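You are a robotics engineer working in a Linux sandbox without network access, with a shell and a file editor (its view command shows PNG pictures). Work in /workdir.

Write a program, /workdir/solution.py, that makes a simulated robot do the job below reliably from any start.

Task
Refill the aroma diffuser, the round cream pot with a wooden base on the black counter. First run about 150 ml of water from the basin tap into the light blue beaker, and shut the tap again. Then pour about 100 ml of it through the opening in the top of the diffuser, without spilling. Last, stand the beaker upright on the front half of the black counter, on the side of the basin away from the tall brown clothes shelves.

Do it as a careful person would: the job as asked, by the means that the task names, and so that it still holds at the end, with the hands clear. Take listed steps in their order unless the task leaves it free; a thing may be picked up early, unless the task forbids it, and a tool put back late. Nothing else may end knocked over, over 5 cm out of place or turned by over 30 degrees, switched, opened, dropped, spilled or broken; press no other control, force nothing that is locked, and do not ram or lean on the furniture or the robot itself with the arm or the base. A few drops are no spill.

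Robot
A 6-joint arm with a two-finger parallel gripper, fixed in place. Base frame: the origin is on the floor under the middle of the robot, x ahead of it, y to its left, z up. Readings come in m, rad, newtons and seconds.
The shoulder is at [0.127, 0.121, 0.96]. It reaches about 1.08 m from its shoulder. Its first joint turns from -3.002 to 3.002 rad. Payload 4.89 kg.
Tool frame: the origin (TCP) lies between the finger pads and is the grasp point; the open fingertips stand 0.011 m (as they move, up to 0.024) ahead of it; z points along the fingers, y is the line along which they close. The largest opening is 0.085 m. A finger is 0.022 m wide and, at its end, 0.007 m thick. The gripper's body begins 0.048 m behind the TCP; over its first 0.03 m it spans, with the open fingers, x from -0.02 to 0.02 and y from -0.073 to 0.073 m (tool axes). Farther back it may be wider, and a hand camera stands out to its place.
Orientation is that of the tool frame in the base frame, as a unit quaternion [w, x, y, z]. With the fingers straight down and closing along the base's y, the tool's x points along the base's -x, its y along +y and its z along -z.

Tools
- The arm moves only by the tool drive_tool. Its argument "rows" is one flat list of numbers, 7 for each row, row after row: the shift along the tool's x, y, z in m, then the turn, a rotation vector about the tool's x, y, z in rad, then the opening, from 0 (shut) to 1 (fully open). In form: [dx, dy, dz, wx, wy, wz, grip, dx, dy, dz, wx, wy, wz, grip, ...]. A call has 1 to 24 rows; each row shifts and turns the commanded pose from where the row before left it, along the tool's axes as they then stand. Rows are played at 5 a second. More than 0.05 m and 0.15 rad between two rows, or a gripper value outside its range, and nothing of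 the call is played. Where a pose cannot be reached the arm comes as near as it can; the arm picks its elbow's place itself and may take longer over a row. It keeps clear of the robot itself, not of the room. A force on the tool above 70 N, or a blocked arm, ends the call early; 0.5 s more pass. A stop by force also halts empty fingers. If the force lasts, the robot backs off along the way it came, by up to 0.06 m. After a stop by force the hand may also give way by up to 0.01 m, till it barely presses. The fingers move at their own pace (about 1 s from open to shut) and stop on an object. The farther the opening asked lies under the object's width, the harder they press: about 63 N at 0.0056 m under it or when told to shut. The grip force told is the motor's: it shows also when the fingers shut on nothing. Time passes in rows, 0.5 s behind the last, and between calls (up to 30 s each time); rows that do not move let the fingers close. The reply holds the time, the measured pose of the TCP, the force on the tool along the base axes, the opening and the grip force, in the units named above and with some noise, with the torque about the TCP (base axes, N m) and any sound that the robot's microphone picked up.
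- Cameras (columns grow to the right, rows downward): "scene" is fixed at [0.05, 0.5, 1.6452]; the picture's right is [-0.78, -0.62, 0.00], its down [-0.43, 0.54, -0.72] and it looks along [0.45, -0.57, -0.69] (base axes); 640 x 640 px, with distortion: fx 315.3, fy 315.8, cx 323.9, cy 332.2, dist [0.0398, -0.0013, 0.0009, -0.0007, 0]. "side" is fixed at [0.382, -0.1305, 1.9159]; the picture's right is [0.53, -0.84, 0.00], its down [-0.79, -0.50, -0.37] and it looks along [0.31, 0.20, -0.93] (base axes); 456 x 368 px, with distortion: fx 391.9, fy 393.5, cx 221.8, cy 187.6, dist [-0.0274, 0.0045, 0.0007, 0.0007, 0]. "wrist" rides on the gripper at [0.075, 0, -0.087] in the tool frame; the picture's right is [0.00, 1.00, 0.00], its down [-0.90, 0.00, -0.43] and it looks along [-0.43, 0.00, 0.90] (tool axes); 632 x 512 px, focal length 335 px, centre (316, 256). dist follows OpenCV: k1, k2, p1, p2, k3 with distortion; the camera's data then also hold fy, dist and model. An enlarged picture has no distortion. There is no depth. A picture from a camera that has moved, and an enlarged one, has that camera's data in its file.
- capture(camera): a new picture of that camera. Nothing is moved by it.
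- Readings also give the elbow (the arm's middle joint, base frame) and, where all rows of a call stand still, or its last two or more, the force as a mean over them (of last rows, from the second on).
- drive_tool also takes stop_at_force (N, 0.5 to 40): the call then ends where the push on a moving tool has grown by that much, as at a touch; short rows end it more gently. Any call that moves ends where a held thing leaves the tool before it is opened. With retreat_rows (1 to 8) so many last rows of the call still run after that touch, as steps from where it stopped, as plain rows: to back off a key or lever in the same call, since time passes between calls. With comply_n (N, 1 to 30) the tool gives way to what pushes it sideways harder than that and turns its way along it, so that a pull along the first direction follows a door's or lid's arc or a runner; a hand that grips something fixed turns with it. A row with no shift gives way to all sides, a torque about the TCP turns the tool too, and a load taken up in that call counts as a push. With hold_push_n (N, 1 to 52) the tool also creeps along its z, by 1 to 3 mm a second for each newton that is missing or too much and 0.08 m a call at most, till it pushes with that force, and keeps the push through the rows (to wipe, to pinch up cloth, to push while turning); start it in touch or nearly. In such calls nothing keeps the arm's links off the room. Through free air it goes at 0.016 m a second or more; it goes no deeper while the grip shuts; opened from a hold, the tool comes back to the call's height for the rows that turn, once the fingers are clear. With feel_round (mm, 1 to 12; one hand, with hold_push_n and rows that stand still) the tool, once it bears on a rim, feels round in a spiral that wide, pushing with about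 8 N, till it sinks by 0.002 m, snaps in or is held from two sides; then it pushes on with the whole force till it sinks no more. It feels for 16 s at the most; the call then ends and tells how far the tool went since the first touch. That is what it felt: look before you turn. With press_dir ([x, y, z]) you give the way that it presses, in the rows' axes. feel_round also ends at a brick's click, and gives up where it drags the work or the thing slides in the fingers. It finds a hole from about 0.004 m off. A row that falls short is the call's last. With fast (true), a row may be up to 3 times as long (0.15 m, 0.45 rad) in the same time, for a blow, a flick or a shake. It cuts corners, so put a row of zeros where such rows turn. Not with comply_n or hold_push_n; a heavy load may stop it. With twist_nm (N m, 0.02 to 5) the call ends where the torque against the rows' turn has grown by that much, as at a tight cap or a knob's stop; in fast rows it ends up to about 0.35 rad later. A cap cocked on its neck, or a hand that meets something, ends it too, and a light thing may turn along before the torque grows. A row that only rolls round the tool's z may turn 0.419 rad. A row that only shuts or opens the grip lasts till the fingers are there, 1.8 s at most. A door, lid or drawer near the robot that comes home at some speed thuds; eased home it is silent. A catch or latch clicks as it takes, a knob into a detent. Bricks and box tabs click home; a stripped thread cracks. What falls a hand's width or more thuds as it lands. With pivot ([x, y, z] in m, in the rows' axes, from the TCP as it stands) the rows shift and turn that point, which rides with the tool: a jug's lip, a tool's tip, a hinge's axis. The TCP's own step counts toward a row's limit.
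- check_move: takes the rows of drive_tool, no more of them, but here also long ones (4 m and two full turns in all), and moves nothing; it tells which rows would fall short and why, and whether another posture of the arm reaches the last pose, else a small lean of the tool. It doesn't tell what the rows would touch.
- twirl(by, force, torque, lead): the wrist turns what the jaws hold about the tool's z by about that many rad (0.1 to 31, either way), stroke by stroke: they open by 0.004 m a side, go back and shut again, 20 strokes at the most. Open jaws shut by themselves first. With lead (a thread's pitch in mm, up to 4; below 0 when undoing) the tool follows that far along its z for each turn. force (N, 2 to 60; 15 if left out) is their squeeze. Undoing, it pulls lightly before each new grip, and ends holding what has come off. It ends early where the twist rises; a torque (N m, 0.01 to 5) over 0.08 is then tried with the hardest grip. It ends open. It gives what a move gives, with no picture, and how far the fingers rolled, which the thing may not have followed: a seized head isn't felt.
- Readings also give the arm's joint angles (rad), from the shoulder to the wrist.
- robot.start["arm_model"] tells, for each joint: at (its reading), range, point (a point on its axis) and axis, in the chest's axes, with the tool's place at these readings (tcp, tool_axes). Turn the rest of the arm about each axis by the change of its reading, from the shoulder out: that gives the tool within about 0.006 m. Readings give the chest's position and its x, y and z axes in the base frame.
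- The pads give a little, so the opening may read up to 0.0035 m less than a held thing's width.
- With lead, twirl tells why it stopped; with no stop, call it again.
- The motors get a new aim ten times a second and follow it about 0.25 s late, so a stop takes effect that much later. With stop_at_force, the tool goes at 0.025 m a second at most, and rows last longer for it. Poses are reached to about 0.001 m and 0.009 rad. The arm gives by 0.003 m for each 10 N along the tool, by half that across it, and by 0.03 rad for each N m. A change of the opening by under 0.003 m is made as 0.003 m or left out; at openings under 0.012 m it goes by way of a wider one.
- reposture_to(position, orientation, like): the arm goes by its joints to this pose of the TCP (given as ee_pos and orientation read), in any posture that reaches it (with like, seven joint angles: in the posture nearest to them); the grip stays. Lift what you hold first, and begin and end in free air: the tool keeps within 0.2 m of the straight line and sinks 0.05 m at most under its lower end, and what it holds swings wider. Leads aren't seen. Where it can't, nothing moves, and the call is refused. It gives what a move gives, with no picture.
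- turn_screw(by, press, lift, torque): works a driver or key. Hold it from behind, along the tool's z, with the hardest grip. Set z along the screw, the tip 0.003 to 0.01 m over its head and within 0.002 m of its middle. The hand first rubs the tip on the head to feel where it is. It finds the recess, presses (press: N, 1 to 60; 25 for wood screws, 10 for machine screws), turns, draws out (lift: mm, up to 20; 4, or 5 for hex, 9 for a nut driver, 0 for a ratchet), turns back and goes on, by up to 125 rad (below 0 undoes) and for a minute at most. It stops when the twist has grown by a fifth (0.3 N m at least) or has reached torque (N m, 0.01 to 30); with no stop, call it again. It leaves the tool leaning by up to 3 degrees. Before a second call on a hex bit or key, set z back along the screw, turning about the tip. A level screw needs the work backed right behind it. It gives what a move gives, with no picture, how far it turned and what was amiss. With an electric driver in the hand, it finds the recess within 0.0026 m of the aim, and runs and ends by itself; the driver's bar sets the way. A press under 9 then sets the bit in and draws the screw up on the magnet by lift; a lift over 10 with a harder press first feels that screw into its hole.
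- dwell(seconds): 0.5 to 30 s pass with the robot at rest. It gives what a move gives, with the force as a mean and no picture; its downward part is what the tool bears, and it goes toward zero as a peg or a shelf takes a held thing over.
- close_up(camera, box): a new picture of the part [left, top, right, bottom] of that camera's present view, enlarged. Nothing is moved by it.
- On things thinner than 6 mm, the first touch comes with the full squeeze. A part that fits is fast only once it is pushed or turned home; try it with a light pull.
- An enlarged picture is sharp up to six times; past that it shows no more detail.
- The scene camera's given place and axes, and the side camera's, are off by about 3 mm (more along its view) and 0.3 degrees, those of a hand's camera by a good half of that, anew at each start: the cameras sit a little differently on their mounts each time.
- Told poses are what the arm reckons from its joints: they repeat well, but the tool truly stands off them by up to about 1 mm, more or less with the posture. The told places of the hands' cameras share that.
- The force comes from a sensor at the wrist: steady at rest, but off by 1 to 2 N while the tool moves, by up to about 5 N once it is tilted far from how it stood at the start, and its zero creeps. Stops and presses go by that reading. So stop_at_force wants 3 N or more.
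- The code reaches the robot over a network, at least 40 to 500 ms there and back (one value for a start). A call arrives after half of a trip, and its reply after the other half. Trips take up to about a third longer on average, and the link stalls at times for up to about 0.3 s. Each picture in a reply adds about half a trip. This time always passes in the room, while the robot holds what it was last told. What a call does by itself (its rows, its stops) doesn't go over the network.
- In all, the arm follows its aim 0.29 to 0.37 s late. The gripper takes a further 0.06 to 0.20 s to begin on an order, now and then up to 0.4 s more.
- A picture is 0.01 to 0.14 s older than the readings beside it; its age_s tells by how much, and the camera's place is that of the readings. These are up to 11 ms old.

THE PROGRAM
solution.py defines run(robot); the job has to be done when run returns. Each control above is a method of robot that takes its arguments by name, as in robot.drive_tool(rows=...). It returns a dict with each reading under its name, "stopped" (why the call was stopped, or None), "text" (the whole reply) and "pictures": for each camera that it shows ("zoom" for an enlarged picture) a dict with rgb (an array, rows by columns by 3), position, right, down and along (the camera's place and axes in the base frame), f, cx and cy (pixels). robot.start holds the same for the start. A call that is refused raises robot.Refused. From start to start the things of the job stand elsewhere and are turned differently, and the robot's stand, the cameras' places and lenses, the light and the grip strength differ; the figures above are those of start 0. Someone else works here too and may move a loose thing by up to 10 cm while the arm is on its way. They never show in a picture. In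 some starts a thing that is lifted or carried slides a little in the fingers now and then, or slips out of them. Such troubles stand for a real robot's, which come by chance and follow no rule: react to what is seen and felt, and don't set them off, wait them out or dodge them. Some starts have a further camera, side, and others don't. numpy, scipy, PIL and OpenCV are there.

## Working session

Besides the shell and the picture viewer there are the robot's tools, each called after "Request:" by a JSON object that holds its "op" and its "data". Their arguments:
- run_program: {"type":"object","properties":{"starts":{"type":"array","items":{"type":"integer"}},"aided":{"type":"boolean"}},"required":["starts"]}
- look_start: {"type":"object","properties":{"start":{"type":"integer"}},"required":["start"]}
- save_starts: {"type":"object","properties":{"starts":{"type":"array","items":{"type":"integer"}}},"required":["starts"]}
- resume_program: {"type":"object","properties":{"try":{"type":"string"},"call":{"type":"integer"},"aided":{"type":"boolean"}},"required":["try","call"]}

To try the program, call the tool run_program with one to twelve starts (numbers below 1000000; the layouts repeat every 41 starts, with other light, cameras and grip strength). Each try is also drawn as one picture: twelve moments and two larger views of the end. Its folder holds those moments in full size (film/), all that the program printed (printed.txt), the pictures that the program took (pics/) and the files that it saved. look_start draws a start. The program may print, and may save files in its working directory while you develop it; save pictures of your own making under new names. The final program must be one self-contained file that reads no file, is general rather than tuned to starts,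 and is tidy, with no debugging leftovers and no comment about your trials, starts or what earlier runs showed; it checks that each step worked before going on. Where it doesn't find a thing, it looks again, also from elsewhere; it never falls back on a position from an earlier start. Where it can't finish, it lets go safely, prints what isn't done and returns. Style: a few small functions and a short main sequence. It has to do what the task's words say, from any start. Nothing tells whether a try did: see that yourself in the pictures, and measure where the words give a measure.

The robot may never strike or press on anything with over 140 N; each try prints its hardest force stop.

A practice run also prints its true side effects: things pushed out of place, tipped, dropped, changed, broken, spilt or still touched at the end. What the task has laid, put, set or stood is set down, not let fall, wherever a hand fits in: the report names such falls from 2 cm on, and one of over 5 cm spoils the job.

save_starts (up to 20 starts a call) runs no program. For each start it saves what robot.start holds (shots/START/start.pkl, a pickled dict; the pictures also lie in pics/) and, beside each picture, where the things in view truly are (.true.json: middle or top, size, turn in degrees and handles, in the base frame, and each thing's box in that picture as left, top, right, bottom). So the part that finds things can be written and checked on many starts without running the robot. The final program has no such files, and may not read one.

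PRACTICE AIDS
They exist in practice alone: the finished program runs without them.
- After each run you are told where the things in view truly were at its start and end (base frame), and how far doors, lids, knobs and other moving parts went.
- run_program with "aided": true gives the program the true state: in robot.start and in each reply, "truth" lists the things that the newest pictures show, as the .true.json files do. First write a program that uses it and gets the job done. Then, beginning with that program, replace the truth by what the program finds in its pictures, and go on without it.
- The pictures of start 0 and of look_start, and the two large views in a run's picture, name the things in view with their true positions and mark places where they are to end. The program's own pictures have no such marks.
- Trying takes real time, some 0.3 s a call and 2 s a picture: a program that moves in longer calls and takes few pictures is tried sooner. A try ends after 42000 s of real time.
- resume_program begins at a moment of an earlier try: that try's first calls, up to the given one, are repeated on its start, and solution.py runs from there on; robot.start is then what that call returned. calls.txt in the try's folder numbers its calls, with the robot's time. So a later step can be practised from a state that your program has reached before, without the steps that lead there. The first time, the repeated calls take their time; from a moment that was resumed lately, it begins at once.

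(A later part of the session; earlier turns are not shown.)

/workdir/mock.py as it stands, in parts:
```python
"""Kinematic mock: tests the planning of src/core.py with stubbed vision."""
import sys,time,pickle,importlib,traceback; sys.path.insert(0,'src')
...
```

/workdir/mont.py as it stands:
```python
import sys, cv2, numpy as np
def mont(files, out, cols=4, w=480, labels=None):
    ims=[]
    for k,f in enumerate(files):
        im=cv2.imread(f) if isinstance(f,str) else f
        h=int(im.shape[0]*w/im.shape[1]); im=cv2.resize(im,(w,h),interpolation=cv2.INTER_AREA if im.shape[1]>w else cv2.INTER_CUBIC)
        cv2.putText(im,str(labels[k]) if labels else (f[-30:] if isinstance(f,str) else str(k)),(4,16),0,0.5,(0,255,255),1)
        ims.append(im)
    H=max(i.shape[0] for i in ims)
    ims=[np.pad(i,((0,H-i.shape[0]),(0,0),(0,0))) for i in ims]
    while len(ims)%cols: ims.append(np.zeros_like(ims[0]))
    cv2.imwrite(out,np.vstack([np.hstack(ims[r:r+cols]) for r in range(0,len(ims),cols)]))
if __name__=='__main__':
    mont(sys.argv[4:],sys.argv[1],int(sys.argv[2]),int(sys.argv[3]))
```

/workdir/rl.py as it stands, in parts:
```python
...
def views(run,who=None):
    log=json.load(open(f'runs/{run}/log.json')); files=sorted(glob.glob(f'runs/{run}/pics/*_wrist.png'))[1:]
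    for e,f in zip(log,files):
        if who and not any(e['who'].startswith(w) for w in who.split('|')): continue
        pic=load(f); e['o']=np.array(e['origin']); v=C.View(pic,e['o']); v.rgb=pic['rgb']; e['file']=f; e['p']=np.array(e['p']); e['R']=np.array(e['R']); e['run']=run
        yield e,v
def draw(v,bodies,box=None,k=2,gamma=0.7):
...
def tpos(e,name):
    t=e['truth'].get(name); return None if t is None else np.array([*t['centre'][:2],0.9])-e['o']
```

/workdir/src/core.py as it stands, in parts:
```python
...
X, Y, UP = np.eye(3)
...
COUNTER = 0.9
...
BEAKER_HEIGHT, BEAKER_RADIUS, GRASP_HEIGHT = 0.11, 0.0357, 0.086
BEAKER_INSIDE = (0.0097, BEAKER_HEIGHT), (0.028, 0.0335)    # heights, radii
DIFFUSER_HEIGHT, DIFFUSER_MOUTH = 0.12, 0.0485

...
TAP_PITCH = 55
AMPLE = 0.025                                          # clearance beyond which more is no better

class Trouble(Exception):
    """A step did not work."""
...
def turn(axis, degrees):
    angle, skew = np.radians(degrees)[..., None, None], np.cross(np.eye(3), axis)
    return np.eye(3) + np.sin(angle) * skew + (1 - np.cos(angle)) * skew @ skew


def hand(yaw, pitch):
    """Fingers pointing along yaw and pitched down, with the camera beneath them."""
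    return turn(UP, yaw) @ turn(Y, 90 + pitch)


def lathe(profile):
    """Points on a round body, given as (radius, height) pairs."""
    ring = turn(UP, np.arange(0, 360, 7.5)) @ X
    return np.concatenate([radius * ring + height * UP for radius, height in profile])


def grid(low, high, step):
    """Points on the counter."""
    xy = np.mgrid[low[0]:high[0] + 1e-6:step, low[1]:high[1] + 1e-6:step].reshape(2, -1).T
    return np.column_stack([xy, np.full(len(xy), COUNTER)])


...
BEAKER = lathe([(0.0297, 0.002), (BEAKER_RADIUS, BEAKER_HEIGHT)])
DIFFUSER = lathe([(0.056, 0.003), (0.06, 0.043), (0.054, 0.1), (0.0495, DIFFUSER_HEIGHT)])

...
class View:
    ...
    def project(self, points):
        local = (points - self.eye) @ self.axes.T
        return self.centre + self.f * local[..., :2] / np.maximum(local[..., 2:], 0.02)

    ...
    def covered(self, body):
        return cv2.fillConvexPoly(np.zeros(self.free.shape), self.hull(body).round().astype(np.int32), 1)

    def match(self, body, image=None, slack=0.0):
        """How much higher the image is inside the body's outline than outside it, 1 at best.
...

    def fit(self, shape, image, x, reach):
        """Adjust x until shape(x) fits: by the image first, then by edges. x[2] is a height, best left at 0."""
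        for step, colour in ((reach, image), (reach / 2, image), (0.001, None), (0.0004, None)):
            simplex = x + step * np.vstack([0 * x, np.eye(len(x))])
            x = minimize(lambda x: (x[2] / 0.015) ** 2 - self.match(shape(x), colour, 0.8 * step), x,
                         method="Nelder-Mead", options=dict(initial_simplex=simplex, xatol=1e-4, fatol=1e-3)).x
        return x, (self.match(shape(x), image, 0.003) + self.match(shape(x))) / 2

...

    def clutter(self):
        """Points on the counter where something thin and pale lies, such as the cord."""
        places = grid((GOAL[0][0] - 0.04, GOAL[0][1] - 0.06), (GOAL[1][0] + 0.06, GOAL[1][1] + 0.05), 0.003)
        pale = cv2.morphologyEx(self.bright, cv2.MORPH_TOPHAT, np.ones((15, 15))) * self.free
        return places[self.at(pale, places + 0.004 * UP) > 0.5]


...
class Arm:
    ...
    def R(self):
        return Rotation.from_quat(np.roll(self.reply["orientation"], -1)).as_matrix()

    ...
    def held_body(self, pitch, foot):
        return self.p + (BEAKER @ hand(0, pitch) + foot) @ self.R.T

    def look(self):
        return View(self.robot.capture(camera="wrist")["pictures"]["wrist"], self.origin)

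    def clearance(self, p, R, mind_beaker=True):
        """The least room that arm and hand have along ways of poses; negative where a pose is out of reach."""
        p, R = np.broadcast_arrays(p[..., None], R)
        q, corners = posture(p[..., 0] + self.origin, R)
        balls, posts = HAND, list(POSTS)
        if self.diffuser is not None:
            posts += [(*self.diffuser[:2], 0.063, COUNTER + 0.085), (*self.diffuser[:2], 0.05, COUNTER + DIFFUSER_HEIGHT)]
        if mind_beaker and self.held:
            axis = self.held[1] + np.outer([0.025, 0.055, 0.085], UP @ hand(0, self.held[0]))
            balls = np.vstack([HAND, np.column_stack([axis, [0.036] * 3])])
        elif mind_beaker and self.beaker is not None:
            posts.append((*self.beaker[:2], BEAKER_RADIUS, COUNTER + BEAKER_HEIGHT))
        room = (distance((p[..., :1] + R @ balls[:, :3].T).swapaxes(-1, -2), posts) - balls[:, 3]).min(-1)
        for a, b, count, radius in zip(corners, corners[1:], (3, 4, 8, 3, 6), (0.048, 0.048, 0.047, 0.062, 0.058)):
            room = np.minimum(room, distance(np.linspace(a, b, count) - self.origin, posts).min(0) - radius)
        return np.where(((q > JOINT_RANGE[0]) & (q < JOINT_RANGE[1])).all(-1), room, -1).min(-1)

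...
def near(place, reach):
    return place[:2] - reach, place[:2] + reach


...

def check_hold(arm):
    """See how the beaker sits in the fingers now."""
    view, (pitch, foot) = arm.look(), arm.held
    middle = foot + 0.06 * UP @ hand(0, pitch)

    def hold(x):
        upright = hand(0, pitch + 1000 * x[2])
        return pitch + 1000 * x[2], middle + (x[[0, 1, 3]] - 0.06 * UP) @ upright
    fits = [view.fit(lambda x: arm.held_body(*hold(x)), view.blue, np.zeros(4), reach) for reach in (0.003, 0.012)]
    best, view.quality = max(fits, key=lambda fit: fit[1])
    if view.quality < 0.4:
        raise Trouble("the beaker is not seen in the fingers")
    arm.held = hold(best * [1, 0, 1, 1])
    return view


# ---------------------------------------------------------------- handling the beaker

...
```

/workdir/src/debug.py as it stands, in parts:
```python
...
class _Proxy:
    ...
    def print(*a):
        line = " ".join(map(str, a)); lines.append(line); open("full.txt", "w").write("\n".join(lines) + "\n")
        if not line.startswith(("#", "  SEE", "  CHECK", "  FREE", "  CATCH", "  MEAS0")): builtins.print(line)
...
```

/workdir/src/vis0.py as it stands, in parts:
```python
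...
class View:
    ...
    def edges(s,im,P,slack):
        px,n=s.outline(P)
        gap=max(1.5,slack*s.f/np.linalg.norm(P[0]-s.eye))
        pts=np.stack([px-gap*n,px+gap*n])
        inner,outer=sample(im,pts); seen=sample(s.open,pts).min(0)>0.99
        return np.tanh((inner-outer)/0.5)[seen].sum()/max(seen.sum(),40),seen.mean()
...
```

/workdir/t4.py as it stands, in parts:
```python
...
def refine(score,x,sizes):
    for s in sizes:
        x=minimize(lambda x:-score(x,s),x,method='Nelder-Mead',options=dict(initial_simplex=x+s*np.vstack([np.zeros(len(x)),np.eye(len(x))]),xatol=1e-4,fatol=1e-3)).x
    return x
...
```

View /tmp/a.png

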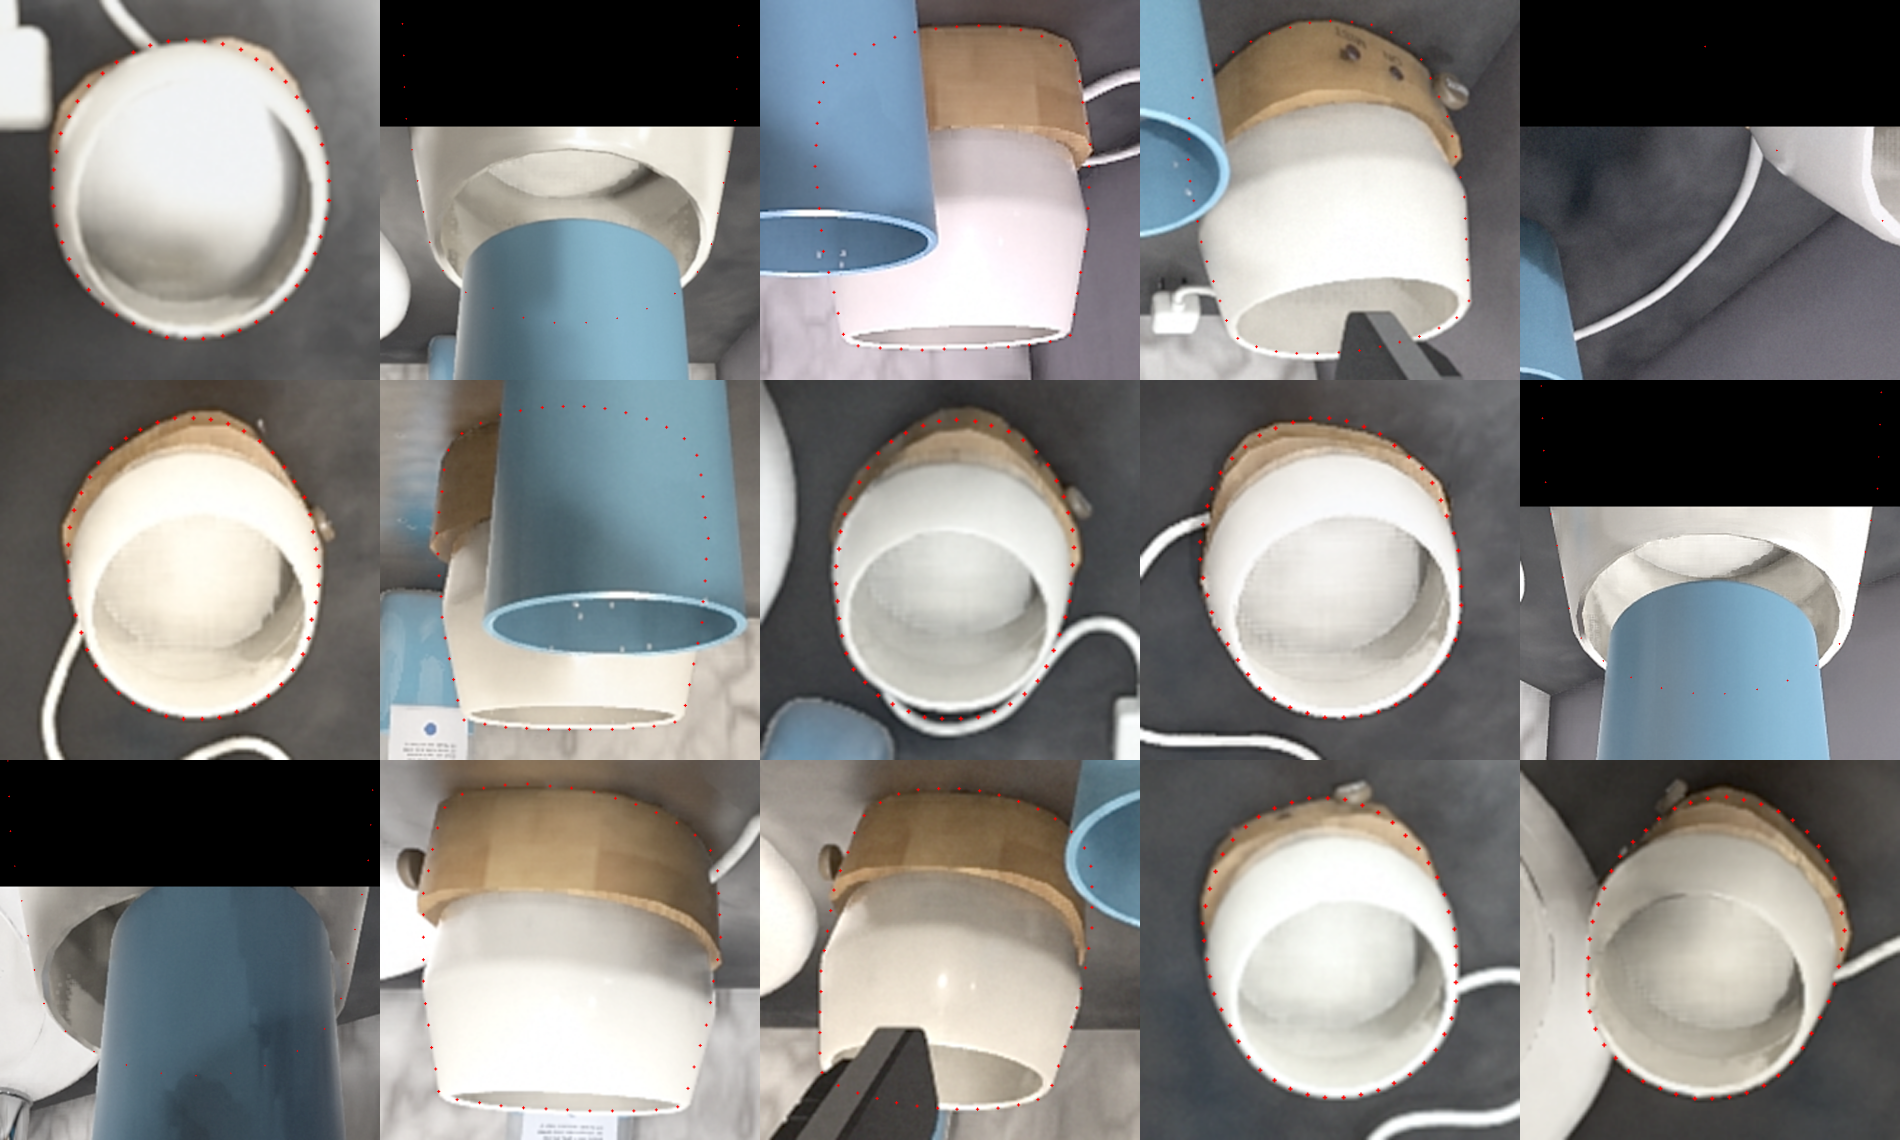

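```bash
cd /workdir && python3 - <<'E'
s=open('src/core.py').read()
s=s.replace("DIFFUSER = lathe([(0.056, 0.003), (0.06, 0.043), (0.054, 0.1), (0.0495, DIFFUSER_HEIGHT)])",
"DIFFUSER = lathe([(0.06, 0.002), (0.0625, 0.037), (0.0588, 0.0765), (DIFFUSER_MOUTH, DIFFUSER_HEIGHT)])")
s=s.replace("DIFFUSER_HEIGHT, DIFFUSER_MOUTH = 0.12, 0.0485","DIFFUSER_HEIGHT, DIFFUSER_MOUTH = 0.12, 0.049")
s=s.replace("""            posts += [(*self.diffuser[:2], 0.063, COUNTER + 0.085), (*self.diffuser[:2], 0.05, COUNTER + DIFFUSER_HEIGHT)]
""","""            posts += [(*self.diffuser[:2], radius, COUNTER + top)
                      for radius, top in ((0.072, 0.04), (0.06, 0.085), (DIFFUSER_MOUTH, DIFFUSER_HEIGHT))]
""")
a=s.index("    def fit(self"); b=s.index("    def clutter(self)")
s=s[:a]+'''    def refine(self, shape, image, x, reach):
        """Adjust x until shape(x) fits: by the image first, then by edges. x[2] is best left near 0."""
        for step, colour in ((reach, image), (reach / 2, image), (0.001, None), (0.0004, None)):
            simplex = x + step * np.vstack([0 * x, np.eye(len(x))])
            x = minimize(lambda x: (x[2] / 0.015) ** 2 - self.match(shape(x), colour, 0.8 * step), x,
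                         method="Nelder-Mead", options=dict(initial_simplex=simplex, xatol=1e-4, fatol=1e-3)).x
        return x, (self.match(shape(x), image, 0.003) + self.match(shape(x))) / 2

    def fit(self, shape, image, guesses, step, least):
        """The x for which shape(x) fits best, starting from guesses a step apart; None if none fits well."""
        guesses = sorted(guesses, key=lambda x: -self.match(shape(x), image, 0.6 * step))
        x, quality = max((self.refine(shape, image, x, step / 2) for x in guesses[:4]), key=lambda fit: fit[1])
        self.best, self.quality = x, quality
        return x if quality > least else None

    def locate(self, body, image, low, high, least, step=0.016):
        """Where the body stands on the counter between these corners, or None if it isn't seen."""
        x = self.fit(lambda x: body + x + COUNTER * UP, image, grid(low, high, step) * [1, 1, 0], step, least)
        return None if x is None else np.array([*x[:2], COUNTER])

'''+s[b:]
a=s.index("def check_hold(arm):"); b=s.index("# ---------------------------------------------------------------- handling the beaker")
s=s[:a]+'''def check_hold(arm):
    """See how the beaker sits in the fingers now; it may have slid or turned between them."""
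    view, pitch = arm.look(), arm.held[0]

    def hold(x):
        turned = pitch + KK * x[2]
        return turned, (x[[0, 1, 3]] - GRASP_HEIGHT * UP) @ hand(0, turned)
    guesses = np.mgrid[-0.008:0.009:0.008, 0:1, -8 / KK:9 / KK:4 / KK, -0.03:0.02:0.006].reshape(4, -1).T
    x = view.fit(lambda x: arm.held_body(*hold(x)), view.blue, guesses, 0.006, 0.45)
    if x is None:
        raise Trouble("the beaker is not seen in the fingers")
    arm.held = hold(x * [1, 0, 1, 1])
    return view


'''+s[b:]
s=s.replace("AMPLE = 0.025","KK = 2000\nAMPLE = 0.025")
open('src/core.py','w').write(s)
E
cat > t8.py <<'E'
from rl import *
import os,time
from multiprocessing import Pool
class Rb: start={}
class A(C.Arm):
    p=None; R=None
def one(d):
    run=os.path.basename(d); out=[]
    for e,v in views(run,'check_hold'):
        t=e['truth'].get('water beaker')
        if not t: continue
        a=A(Rb); a.p=e['p']; a.R=e['R']; a.held=(e['held'][0],np.array(e['held'][1])); a.look=lambda:v; t0=time.time()
        try: C.check_hold(a)
        except C.Trouble: pass
        up=a.R@(C.UP@C.hand(0,a.held[0])); mid=a.p+e['o']+a.R@a.held[1]+0.055*up
        out.append((run,e['n'],round(a.held[0],1),(C.hand(0,a.held[0])@a.held[1]*1000).round(1),round(v.quality,2),(1000*(mid-t['centre'])).round(1),round(np.degrees(np.arccos(min(up[2],1))),1),t['tilt'],round(time.time()-t0,2)))
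    return out
if __name__=='__main__':
    for KK in (1000,2000,4000):
        C.KK=KK
        with Pool(4) as P: R=sum(P.map(one,sorted(sum([glob.glob(f'runs/{a}_start*') for a in sys.argv[1:]],[]))),[])
        E=np.array([r[5] for r in R]); dt=np.array([r[6]-r[7] for r in R])
        print(KK,len(R),'rms',np.sqrt((E**2).mean(0)).round(2),'tilt',dt.mean().round(2),dt.std().round(2),'qmin',min(r[4] for r in R),'t',np.mean([r[-1] for r in R]))
        for r in R:
            if abs(r[5]).max()>4.5 or abs(r[6]-r[7])>1.4 or r[4]<0.62 or r[7]>2: print('  ',*r)
E
nproc; python3 t8.py 015
```

```text
2
1000 120 rms [1.81 2.09 1.51] tilt -0.39 0.7 qmin 0.65 t 0.7313333333333333
   015_start12 69 32.6 [  0.3   0.  -80.1] 0.69 [1.1 0.2 0.9] 2.7 4 0.85
   015_start12 74 33.7 [  4.5   0.  -76. ] 0.67 [ 2.9  0.2 -0. ] 0.9 3 0.76
   015_start12 77 36.9 [  5.7   0.  -73.9] 0.78 [-0.7  1.9  1. ] 3.4 6 0.81
   015_start3 41 55.8 [  2.8   0.  -87.8] 0.87 [-0.3 -0.1 -1.2] 0.5 2 0.87
   015_start6 65 31.6 [  -0.9    0.  -104.9] 0.77 [-3.1 -0.8  0.2] 3.5 4 0.92
   015_start6 102 33.9 [ -2.6   0.  -83.2] 0.75 [-1.8 -5.8  0.9] 1.7 3 0.37
   015_start6 106 33.2 [ -2.    0.  -83.3] 0.75 [-1.1 -4.9  1.1] 0.5 1 0.43
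   015_start6 110 32.9 [ -1.9   0.  -84.1] 0.75 [-1.7 -4.9  0.6] 0.1 0 0.4
   015_start6 112 31.6 [  2.2   0.  -79.9] 0.66 [-0.9  1.7 -0.6] 1.3 3 0.41
   015_start6 114 30.6 [ -0.1   0.  -78.8] 0.74 [-1.7 -5.3  0.3] 0.7 1 0.42
   015_start6 117 27.6 [  4.8   0.  -69.4] 0.72 [-3.8  0.1 -0.9] 2.5 5 0.42
   015_start6 135 35.5 [ -0.8   0.  -87.1] 0.77 [-1.4 -4.7 -0.8] 0.1 1 0.35
   015_start6 137 34.2 [  2.    0.  -83.6] 0.66 [-1.9  1.9  0.3] 2.1 4 0.36
   015_start6 139 32.9 [  0.    0.  -82.9] 0.76 [-1.1 -5.1  0.5] 1.4 2 0.38
   015_start6 143 30.7 [  0.8   0.  -77.2] 0.72 [-1.3 -6.4  0.7] 2.0 4 0.36
   015_start6 147 28.8 [  2.9   0.  -75.5] 0.73 [-1.7 -5.8  0.4] 1.0 2 0.42
   015_start6 150 26.7 [  6.    0.  -67.2] 0.71 [-3.3 -0.4 -1. ] 1.9 3 0.4
   015_start6 168 33.3 [ -0.6   0.  -82.3] 0.75 [-0.9 -5.5  0.3] 2.4 3 0.36
   015_start6 170 31.6 [  3.9   0.  -77.7] 0.71 [-1.6  1.2 -0.8] 1.8 3 0.38
   015_start6 172 30.6 [  1.7   0.  -77.3] 0.74 [-1.7 -5.1 -0.2] 0.9 2 0.48
   015_start6 174 29.9 [  5.3   0.  -73.7] 0.67 [-1.7  1.3  0.2] 1.6 3 0.54
   015_start6 178 28.2 [  5.7   0.  -70.2] 0.77 [-1.9  1.9 -0.7] 0.4 2 0.36
   015_start6 180 26.6 [  3.9   0.  -66.8] 0.69 [-1.4 -5.6 -0.8] 1.2 2 0.41
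   015_start7 23 55.4 [  4.    0.  -90.3] 0.82 [ 2.3  1.2 -4.6] 0.3 1 0.89
   015_start7 79 36.7 [  3.    0.  -82.8] 0.82 [ 5.  -0.  -2.2] 1.2 3 0.76
2000 120 rms [1.73 1.95 1.49] tilt -0.12 0.56 qmin 0.65 t 0.8158333333333334
   015_start12 69 31.0 [  2.    0.  -80.5] 0.7 [2.  0.2 0.4] 4.4 4 0.83
   015_start12 74 34.0 [  4.3   0.  -76.1] 0.67 [ 2.9  0.2 -0.1] 1.2 3 0.85
   015_start12 77 38.5 [  4.8   0.  -74.1] 0.8 [-0.6  1.5  0.9] 5.0 6 0.89
   015_start6 65 31.0 [-1.000e-01  0.000e+00 -1.049e+02] 0.78 [-2.8 -0.8  0.2] 4.1 4 1.07
   015_start6 102 33.0 [ -1.8   0.  -83.4] 0.75 [-1.7 -5.4  0.8] 2.6 3 0.38
   015_start6 112 31.0 [  2.4   0.  -79.8] 0.66 [-0.9  1.7 -0.4] 1.8 3 0.37
   015_start6 114 30.0 [  0.5   0.  -78.9] 0.75 [-1.7 -5.1  0.2] 1.3 1 0.37
   015_start6 117 26.3 [  5.3   0.  -69.4] 0.73 [-3.6  0.1 -1. ] 3.8 5 0.37
   015_start6 137 33.1 [  2.7   0.  -83.4] 0.67 [-1.7  1.7  0.5] 3.1 4 0.35
   015_start6 139 32.3 [  0.7   0.  -83.2] 0.75 [-1.  -4.7  0.2] 2.1 2 0.38
   015_start6 143 29.4 [  2.2   0.  -77.6] 0.74 [-1.  -5.5  0.2] 3.3 4 0.35
   015_start6 147 28.0 [  3.7   0.  -75.7] 0.73 [-1.6 -5.4  0.1] 1.8 2 0.4
   015_start6 150 25.4 [  6.7   0.  -67.3] 0.71 [-2.9 -0.4 -1.3] 3.2 3 0.36
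   015_start6 168 32.2 [  0.6   0.  -82.6] 0.76 [-0.7 -4.8  0. ] 3.6 3 0.33
   015_start6 170 31.1 [  4.1   0.  -77.6] 0.71 [-1.6  1.2 -0.7] 2.3 3 0.38
   015_start6 172 30.2 [  2.    0.  -77.4] 0.74 [-1.7 -4.9 -0.3] 1.2 2 0.39
   015_start6 174 29.3 [  5.5   0.  -73.5] 0.67 [-1.7  1.4  0.3] 2.2 3 0.34
   015_start6 180 25.9 [  4.3   0.  -66.8] 0.68 [-1.3 -5.3 -0.8] 1.8 2 0.5
   015_start7 23 55.5 [  3.9   0.  -90.4] 0.82 [ 2.2  1.2 -4.6] 0.4 1 0.95
   015_start7 79 37.6 [  1.2   0.  -81.9] 0.82 [ 3.5 -0.  -1.3] 2.1 3 0.95
4000 120 rms [1.75 1.98 1.49] tilt -0.07 0.59 qmin 0.65 t 0.8141666666666666
   015_start12 69 30.8 [  2.2   0.  -80.4] 0.7 [2.1 0.2 0.5] 4.6 4 0.9
   015_start12 74 34.0 [  4.3   0.  -76.1] 0.67 [ 2.9  0.2 -0.1] 1.3 3 1.04
   015_start12 77 39.3 [  4.2   0.  -74.1] 0.8 [-0.6  1.2  0.9] 5.9 6 0.87
   015_start36 77 34.3 [  2.3   0.  -87.1] 0.72 [ 2.9 -0.4 -0.4] 1.5 0 0.88
   015_start6 65 30.5 [   0.6    0.  -105. ] 0.77 [-2.6 -0.8  0.1] 4.6 4 0.93
   015_start6 102 32.9 [ -1.7   0.  -83.4] 0.75 [-1.7 -5.4  0.8] 2.7 3 0.35
   015_start6 110 32.6 [ -1.7   0.  -84. ] 0.75 [-1.7 -4.8  0.7] 0.3 0 0.42
   015_start6 112 30.8 [  2.5   0.  -79.6] 0.66 [-0.9  1.7 -0.3] 2.1 3 0.43
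   015_start6 114 29.9 [  0.5   0.  -78.9] 0.75 [-1.7 -5.1  0.2] 1.4 1 0.4
   015_start6 117 26.3 [  5.3   0.  -69.3] 0.73 [-3.7  0.1 -0.9] 3.8 5 0.42
   015_start6 137 32.9 [  2.8   0.  -83.4] 0.67 [-1.7  1.7  0.5] 3.3 4 0.37
   015_start6 139 32.8 [  0.1   0.  -82.9] 0.76 [-1.1 -5.1  0.5] 1.6 2 0.36
   015_start6 143 29.4 [  2.2   0.  -77.6] 0.74 [-1.  -5.5  0.2] 3.3 4 0.38
   015_start6 147 28.0 [  3.6   0.  -75.7] 0.73 [-1.6 -5.4  0.1] 1.8 2 0.41
   015_start6 150 25.4 [  6.7   0.  -67.2] 0.71 [-2.9 -0.4 -1.3] 3.2 3 0.37
   015_start6 168 32.0 [  0.7   0.  -82.6] 0.76 [-0.7 -4.8  0. ] 3.7 3 0.48
   015_start6 170 30.9 [  4.3   0.  -77.6] 0.71 [-1.5  1.1 -0.7] 2.5 3 0.61
   015_start6 172 30.4 [  1.8   0.  -77.3] 0.74 [-1.7 -5.  -0.2] 1.1 2 0.62
   015_start6 174 29.3 [  5.5   0.  -73.6] 0.67 [-1.7  1.3  0.3] 2.2 3 0.6
   015_start6 180 25.6 [  4.6   0.  -66.9] 0.68 [-1.3 -5.1 -1. ] 2.2 2 0.61
   015_start7 23 55.4 [  3.9   0.  -90.3] 0.82 [ 2.2  1.2 -4.6] 0.3 1 0.88
   015_start7 79 38.0 [  1.2   0.  -82.3] 0.82 [ 3.8 -0.  -1.8] 2.5 3 1.17
```

```bash
cd /workdir && for s in 6 7 12; do echo == $s; grep -E "^#.*(grip<pick_up|move<pick_up|travel<|move<tip|catch_water|put_down)|CHECK" runs/015_start$s/full.txt | grep -v "w 0.08\|w 0.04" | sed -E 's/ rows [0-9]+ p \[[^]]*\]//; s/, \(array.*//; s/stopped in.*/STOP/' | head -44 | cut -c1-110; done
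```

```text
== 6
#21 grip<pick_up<draw_water F [0.2, -0.7, 1.1] w 0.07 41.6 t 34.5  
#22 move<pick_up<draw_water F [0.3, -1.0, -0.8] w 0.07 41.6 t 36.9  
  CHECK_HOLD #23 ('pitch 55.6 foot [  1.    0.  -85.1] q 0.88 tilt 0.7'
#24 move<travel<catch_water F [0.4, 0.0, -0.2] w 0.07 41.2 t 41.5  
#25 move<catch_water<draw_water F [0.1, -0.8, -0.3] w 0.0693 46.8 t 43.6  
  CHECK_HOLD #26 ('pitch 54.7 foot [  0.8   0.  -82.7] q 0.72 tilt 1.1'
#27 move<catch_water<draw_water F [0.4, 0.0, -1.2] w 0.0693 46.9 t 46.0  
#36 move<catch_water<draw_water F [0.2, -0.7, -2.8] w 0.0693 47.5 t 62.8  
#37 move<travel<put_down F [1.5, -0.4, -2.2] w 0.0693 48.0 t 66.4  
#38 move<put_down<draw_water F [0.5, -0.4, -1.7] w 0.0693 47.3 t 68.5  
  CHECK_HOLD #39 ('pitch 54.6 foot [  0.   0. -83.] q 0.92 tilt 0.4'
#40 move<put_down<draw_water F [0.2, -0.7, -1.4] w 0.0693 47.8 t 70.5  
#41 move<put_down<draw_water F [0.3, -1.1, -1.9] w 0.0693 48.2 t 72.3 STOP
#63 grip<pick_up<pour_water F [-1.0, -2.0, 1.5] w 0.0686 38.8 t 108.7  
#64 move<pick_up<pour_water F [0.2, -1.2, -2.2] w 0.07 44.2 t 111.1  
  CHECK_HOLD #65 ('pitch 33.2 foot [ -6.7   0.  -76.4] q 0.45 tilt 1.9'
#66 move<travel<aim F [-1.5, -3.1, 7.3] w 0.07 44.6 t 113.9  
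  CHECK_HOLD #67 ('pitch 31.8 foot [  -1.5    0.  -102.9] q 0.77 tilt 1.4'
#68 move<travel<refind_diffuser F [-0.6, 1.4, -3.7] w 0.07 44.4 t 118.3  
  CHECK_HOLD #69 ('pitch 31.4 foot [  -3.1    0.  -103.4] q 0.76 tilt 0.2'
#70 move<travel<aim F [0.5, -1.9, -0.8] w 0.07 44.0 t 123.4  
  CHECK_HOLD #71 ('pitch 31.6 foot [  -1.5    0.  -102.5] q 0.69 tilt 0.2'
#72 move<travel<refind_diffuser F [-1.1, 0.8, -4.2] w 0.07 43.6 t 128.3  
  CHECK_HOLD #73 ('pitch 31.0 foot [  -2.4    0.  -103.6] q 0.77 tilt 0.7'
#74 move<travel<aim F [0.8, -1.9, 0.2] w 0.07 44.2 t 133.3  
  CHECK_HOLD #75 ('pitch 31.1 foot [  -0.9    0.  -103. ] q 0.70 tilt 0.2'
#76 move<travel<refind_diffuser F [-0.8, 1.6, -4.1] w 0.07 44.0 t 138.0  
  CHECK_HOLD #77 ('pitch 30.6 foot [  -1.9    0.  -103.8] q 0.77 tilt 0.9'
#78 move<travel<aim F [0.5, -2.6, 0.8] w 0.07 44.3 t 142.7  
  CHECK_HOLD #79 ('pitch 31.2 foot [  -1.2    0.  -103.5] q 0.72 tilt 0.4'
#80 move<travel<refind_diffuser F [-1.4, 0.5, -4.0] w 0.07 44.2 t 147.4  
  CHECK_HOLD #81 ('pitch 32.5 foot [  -4.8    0.  -103.2] q 0.76 tilt 1.1'
#82 move<travel<put_down F [-0.4, -1.6, -2.6] w 0.07 43.5 t 151.6  
#83 move<put_down<make_safe F [0.0, -1.5, -2.1] w 0.07 43.8 t 153.6  
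  CHECK_HOLD #84 ('pitch 32.1 foot [  -3.     0.  -102.7] q 0.81 tilt 0.7'
#85 move<put_down<make_safe F [0.4, -1.0, -1.0] w 0.07 44.5 t 155.4  
#86 move<put_down<make_safe F [-0.3, -1.2, 1.2] w 0.07 44.1 t 157.3 STOP
#96 grip<pick_up<pour_water F [1.4, -0.9, 3.7] w 0.0686 46.9 t 170.1  
#97 move<pick_up<pour_water F [0.1, -1.2, -2.0] w 0.0686 47.2 t 172.5  
  CHECK_HOLD #98 ('pitch 35.2 foot [  0.4   0.  -87. ] q 0.79 tilt 0.5'
#99 move<travel<aim F [0.8, -1.2, -0.6] w 0.0686 46.4 t 175.2  
  CHECK_HOLD #100 ('pitch 35.7 foot [  0.9   0.  -86.8] q 0.70 tilt 0.5'
#101 move<travel<refind_diffuser F [-0.1, -0.2, -4.4] w 0.0683 45.9 t 180.1  
  CHECK_HOLD #102 ('pitch 33.9 foot [ -2.6   0.  -83.3] q 0.75 tilt 1.7'
== 7
#21 grip<pick_up<draw_water F [0.6, 0.2, 1.7] w 0.0704 55.7 t 33.6  
#22 move<pick_up<draw_water F [0.3, -0.7, -1.4] w 0.07 51.9 t 36.0  
  CHECK_HOLD #23 ('pitch 55.5 foot [  3.9   0.  -90.3] q 0.82 tilt 0.4'
#24 move<travel<catch_water F [1.2, 0.0, -0.1] w 0.0692 59.8 t 41.2  
#25 move<catch_water<draw_water F [1.2, -0.2, -0.2] w 0.0687 59.5 t 43.1  
  CHECK_HOLD #26 ('pitch 55.7 foot [  6.    0.  -82.4] q 0.74 tilt 0.3'
#27 move<catch_water<draw_water F [0.3, 0.0, -0.6] w 0.0687 58.8 t 45.2  
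#38 move<catch_water<draw_water F [1.1, 0.0, -2.3] w 0.0687 60.9 t 63.5  
#39 move<travel<put_down F [0.8, -1.0, -2.1] w 0.0687 61.0 t 67.3  
#40 move<put_down<draw_water F [0.5, -0.4, -1.5] w 0.0687 61.2 t 69.2  
  CHECK_HOLD #41 ('pitch 55.6 foot [  4.8   0.  -81.8] q 0.91 tilt 0.3'
#42 move<put_down<draw_water F [0.7, 0.0, -1.3] w 0.0687 61.0 t 70.9  
#43 move<put_down<draw_water F [1.3, 0.2, -1.3] w 0.0687 61.1 t 72.9 STOP
#67 grip<pick_up<pour_water F [0.0, -0.7, 0.0] w 0.0687 54.7 t 109.2  
#68 move<pick_up<pour_water F [0.0, -0.6, -2.4] w 0.0687 53.8 t 111.5  
  CHECK_HOLD #69 ('pitch 35.6 foot [  1.3   0.  -87.7] q 0.74 tilt 0.4'
#70 move<travel<aim F [-0.1, 0.0, -1.2] w 0.0687 54.3 t 114.0  
  CHECK_HOLD #71 ('pitch 35.8 foot [  0.9   0.  -88.1] q 0.80 tilt 0.6'
#72 move<tip<pour_water F [0.5, -0.3, -0.9] w 0.0687 54.2 t 117.5  
#73 move<tip<pour_water F [1.0, 0.5, -0.9] w 0.0687 52.7 t 122.4  
#74 move<tip<pour_water F [-0.6, -0.2, 0.4] w 0.0687 52.5 t 124.4  
#75 move<tip<pour_water F [0.3, -0.2, -0.6] w 0.0687 51.9 t 125.3  
  CHECK_HOLD #76 ('pitch 35.7 foot [  0.9   0.  -88. ] q 0.80 tilt 0.6'
#77 move<travel<put_down F [1.0, -1.0, -1.2] w 0.0685 50.3 t 128.1  
#78 move<put_down<pour_water F [1.0, -0.6, -0.4] w 0.0685 50.2 t 130.0  
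  CHECK_HOLD #79 ('pitch 36.6 foot [  3.1   0.  -82.8] q 0.82 tilt 1.1'
#80 move<put_down<pour_water F [1.1, -0.4, -0.9] w 0.0685 50.3 t 132.0  
#81 move<put_down<pour_water F [0.9, -1.0, 1.8] w 0.0685 49.8 t 133.9 STOP
== 12
#21 grip<pick_up<draw_water F [-0.2, 0.2, 1.7] w 0.0707 49.0 t 32.5  
#22 move<pick_up<draw_water F [0.3, -0.2, -1.2] w 0.0707 48.6 t 34.8  
  CHECK_HOLD #23 ('pitch 55.2 foot [  2.2   0.  -85.6] q 0.85 tilt 0.5'
#24 move<travel<catch_water F [1.3, 0.6, -0.3] w 0.0697 43.7 t 40.7  
#25 move<catch_water<draw_water F [1.5, 0.3, 0.0] w 0.0687 51.6 t 42.6  
  CHECK_HOLD #26 ('pitch 54.2 foot [  4.2   0.  -81.7] q 0.73 tilt 1.1'
#27 move<catch_water<draw_water F [0.9, 0.1, 0.0] w 0.0687 51.1 t 44.8  
#37 move<catch_water<draw_water F [1.2, 0.3, -1.7] w 0.0694 53.0 t 62.2  
#38 move<travel<put_down F [-1.5, -0.9, -2.4] w 0.0694 54.3 t 65.4  
#39 move<put_down<draw_water F [-1.3, -0.4, -1.7] w 0.0694 53.5 t 67.5  
  CHECK_HOLD #40 ('pitch 54.4 foot [  3.1   0.  -81.1] q 0.90 tilt 0.2'
#41 move<put_down<draw_water F [-1.5, -0.3, -1.4] w 0.0694 53.4 t 69.0  
#42 move<put_down<draw_water F [-1.7, -0.4, -2.0] w 0.0694 53.3 t 70.8 STOP
#65 grip<pick_up<pour_water F [-1.8, -0.4, 0.2] w 0.0694 47.3 t 105.4  
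#66 move<pick_up<pour_water F [-2.4, 0.4, -2.3] w 0.0694 47.7 t 107.7  
  CHECK_HOLD #67 ('pitch 35.4 foot [ -0.4   0.  -85.2] q 0.77 tilt 0.4'
#68 move<travel<aim F [1.8, 1.0, -1.2] w 0.068 52.8 t 112.1  
  CHECK_HOLD #69 ('pitch 32.7 foot [  0.3   0.  -80.1] q 0.69 tilt 2.7'
#70 move<tip<pour_water F [1.1, -0.2, -2.0] w 0.068 53.3 t 115.5  
#71 move<tip<pour_water F [0.9, 0.3, -1.0] w 0.068 52.1 t 120.5  
#72 move<tip<pour_water F [1.8, 1.0, 0.2] w 0.0677 49.7 t 122.4  
#73 move<tip<pour_water F [1.9, 1.0, -0.9] w 0.0677 49.3 t 123.2  
  CHECK_HOLD #74 ('pitch 33.4 foot [ -5.1   0.  -69.8] q 0.56 tilt 0.6'
#75 move<travel<put_down F [-3.2, 0.2, -1.5] w 0.0677 48.4 t 127.3  
#76 move<put_down<pour_water F [-1.6, 0.4, -0.8] w 0.0677 48.6 t 129.4  
  CHECK_HOLD #77 ('pitch 36.9 foot [  5.7   0.  -73.9] q 0.78 tilt 3.4'
#78 move<put_down<pour_water F [-2.3, 0.7, -1.3] w 0.0677 48.2 t 131.2  
#79 move<put_down<pour_water F [-2.1, 0.6, 0.3] w 0.0677 47.7 t 133.0 STOP
```

```bash
cd /workdir && python3 - <<'E'
s=open('src/core.py').read()
s=s.replace("KK = 2000\n","")
s=s.replace("turned = pitch + KK * x[2]","turned = pitch + 2000 * x[2]")
s=s.replace("np.mgrid[-0.008:0.009:0.008, 0:1, -8 / KK:9 / KK:4 / KK, -0.03:0.02:0.006]","np.mgrid[-0.008:0.009:0.008, 0:1, -0.004:0.005:0.002, -0.024:0.025:0.006]")
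open('src/core.py','w').write(s)
E
cat > t9.py <<'E'
from rl import *
import os,time
from multiprocessing import Pool
class Rb: start={}
class A(C.Arm):
    p=None; R=None
def one(d):
    run=os.path.basename(d); out=[]; rng=np.random.default_rng(0)
    for e,v in views(run,'check_hold<sight|survey'):
        D=tpos(e,'aroma diffuser')
        if D is None or e['n']>110: continue
        if e['who'].startswith('survey'):
            s=v.locate(C.DIFFUSER,v.cream,*C.WORKTOP,0); out.append((run,e['n'],'survey',round(v.quality,2),(1000*(s-D))[:2].round(1))); continue
        a=A(Rb); a.p=e['p']; a.R=e['R']; a.held=(e['held'][0],np.array(e['held'][1])); a.look=lambda:v
        C.check_hold(a); v.free*=1-cv2.dilate(v.covered(a.held_body(*a.held)),np.ones((15,15)))
        if 'refind' in e['who']:
            s=v.locate(C.DIFFUSER,v.cream,*C.near(D+[.03,-.04,0],.112),0); out.append((run,e['n'],'refind',round(v.quality,2),(1000*(s-D))[:2].round(1))); continue
        s=v.locate(C.DIFFUSER,v.cream,*C.near(D+[.002,-.002,0],0),-9); q=v.quality; neg=[]
        for r in (0.025,0.04,0.07):
            for ang in range(0,360,45):
                G=D+r*C.turn(C.UP,ang)@C.X; s2=v.locate(C.DIFFUSER,v.cream,*C.near(G,0),-9)
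                if np.linalg.norm(s2-G)<0.008: neg.append(round(v.quality,2))
        out.append((run,e['n'],'aim',round(q,2),(1000*(s-D))[:2].round(1),'neg',sorted(neg)[-3:]))
    return out
if __name__=='__main__':
    with Pool(2) as P: R=sum(P.map(one,sorted(sum([glob.glob(f'runs/{a}_start*') for a in sys.argv[1:]],[]))),[])
    for r in sorted(R,key=lambda r:r[2]):
        if r[2]!='survey' or r[3]<0.66 or abs(r[4]).max()>4: print(*[[float(x) for x in k] if isinstance(k,list) else k for k in r])
E
python3 t9.py 015 012
```

```text
012_start11 72 aim 0.75 [ 0.  -0.7] neg [0.2, 0.23, 0.24]
012_start11 74 aim 0.52 [-0.7 -1.2] neg [0.05000000074505806, 0.1599999964237213, 0.2199999988079071]
012_start2 71 aim 0.6 [-0.9 -0.7] neg [0.21, 0.25, 0.25]
012_start2 73 aim 0.55 [ 0.4 -0. ] neg [0.09000000357627869, 0.20000000298023224, 0.23000000417232513]
015_start12 69 aim 0.36 [3.5 1. ] neg [0.029999999329447746, 0.029999999329447746, 0.03999999910593033]
015_start13 68 aim 0.46 [-2.1 -1.8] neg [0.029999999329447746, 0.03999999910593033, 0.07000000029802322]
015_start20 69 aim 0.41 [-3.5  0.1] neg [0.05000000074505806, 0.09000000357627869, 0.23999999463558197]
015_start29 68 aim 0.54 [0.6 0. ] neg [0.07000000029802322, 0.07999999821186066, 0.23999999463558197]
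015_start3 69 aim 0.53 [-1.1 -2. ] neg [0.05000000074505806, 0.07000000029802322, 0.23999999463558197]
015_start36 69 aim 0.27 [4.1 4.5] neg [0.15000000596046448, 0.15000000596046448, 0.15000000596046448]
015_start4 69 aim 0.42 [-0.9  3. ] neg [0.14000000059604645, 0.1899999976158142, 0.23999999463558197]
015_start5 68 aim 0.53 [0.8 2.8] neg [0.05999999865889549, 0.2199999988079071, 0.2199999988079071]
015_start6 67 aim 0.22 [16.2 -2.8] neg [0.009999999776482582, 0.11999999731779099]
015_start6 71 aim 0.14 [0.6 3. ] neg [0.019999999552965164, 0.029999999329447746, 0.029999999329447746]
015_start6 75 aim 0.11 [13.1 -5. ] neg [0.019999999552965164, 0.029999999329447746, 0.05999999865889549]
015_start6 79 aim 0.1 [10.4 -3.4] neg [0.019999999552965164, 0.029999999329447746, 0.029999999329447746]
015_start6 100 aim 0.25 [ 8.8 -1.6] neg [0.019999999552965164, 0.029999999329447746, 0.05000000074505806]
015_start6 104 aim 0.21 [11.5 -2.7] neg [0.03999999910593033, 0.03999999910593033, 0.05000000074505806]
015_start6 108 aim 0.21 [12.5 -3.3] neg [0.03999999910593033, 0.03999999910593033, 0.05000000074505806]
015_start7 71 aim 0.54 [3.3 0.7] neg [0.12999999523162842, 0.23000000417232513, 0.25999999046325684]
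015_start8 69 aim 0.46 [-0.3 -0.6] neg [0.05000000074505806, 0.07000000029802322, 0.2199999988079071]
015_start9 71 aim 0.33 [1.3 5.1] neg [0.05999999865889549, 0.23000000417232513, 0.25999999046325684]
015_start6 69 refind 0.66 [-2.8 -3.3]
015_start6 73 refind 0.66 [-3.1 -3.6]
015_start6 77 refind 0.65 [-2.2 -2.5]
015_start6 81 refind 0.66 [-3.5 -3.8]
015_start6 102 refind 0.66 [-4.4 -5.4]
015_start6 106 refind 0.68 [-5.  -5.8]
015_start6 110 refind 0.69 [-4.5 -5. ]
015_start12 6 survey 0.82 [4.1 0.9]
015_start12 84 survey 0.82 [4.3 0.7]
015_start4 58 survey 0.73 [9.6 0.4]
015_start4 84 survey 0.73 [9.5 0.4]
015_start4 88 survey 0.73 [9.3 0.4]
```

```bash
cd /workdir && cat > t7.py <<'E'
from rl import *
ims=[]
M=C.lathe([(0.0455,0.12)])
for run,ns in [('015_start4',(6,58)),('015_start12',(6,69)),('015_start36',(69,)),('015_start9',(71,))]:
    for e,v in views(run):
        if e['n'] in ns:
            D=tpos(e,'aroma diffuser')
            if e['who'].startswith('survey'):
                s=v.locate(C.DIFFUSER,v.cream,*C.WORKTOP,0); print(v.best,v.quality,s-D)
                u=v.project(D+0.08*C.UP); ims.append(draw(v,[C.DIFFUSER+D,C.DIFFUSER+v.best+.9*C.UP,M+D],(u[0]-79,u[1]-60,u[0]+79,u[1]+60),4)[:470,:620])
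            else: ims.append(draw(v,[C.DIFFUSER+D,M+D],(160,-20,470,215),2)[:470,:620])
cv2.imwrite('/tmp/a.png',np.vstack([np.hstack(ims[:3]),np.hstack(ims[3:])]))
E
python3 t7.py
```

```text
[1.36760583e-02 3.63917521e-01 1.50193716e-05] 0.7502896308898925 [-0.00276393  0.00109831  0.        ]
[ 2.59935275e-02  3.63223027e-01 -1.69956967e-05] 0.7313162803649902 [0.00955353 0.00040382 0.        ]
[-1.68017571e-01  4.13414984e-01 -6.10286498e-05] 0.8191743850708009 [0.00413421 0.00090253 0.        ]
```

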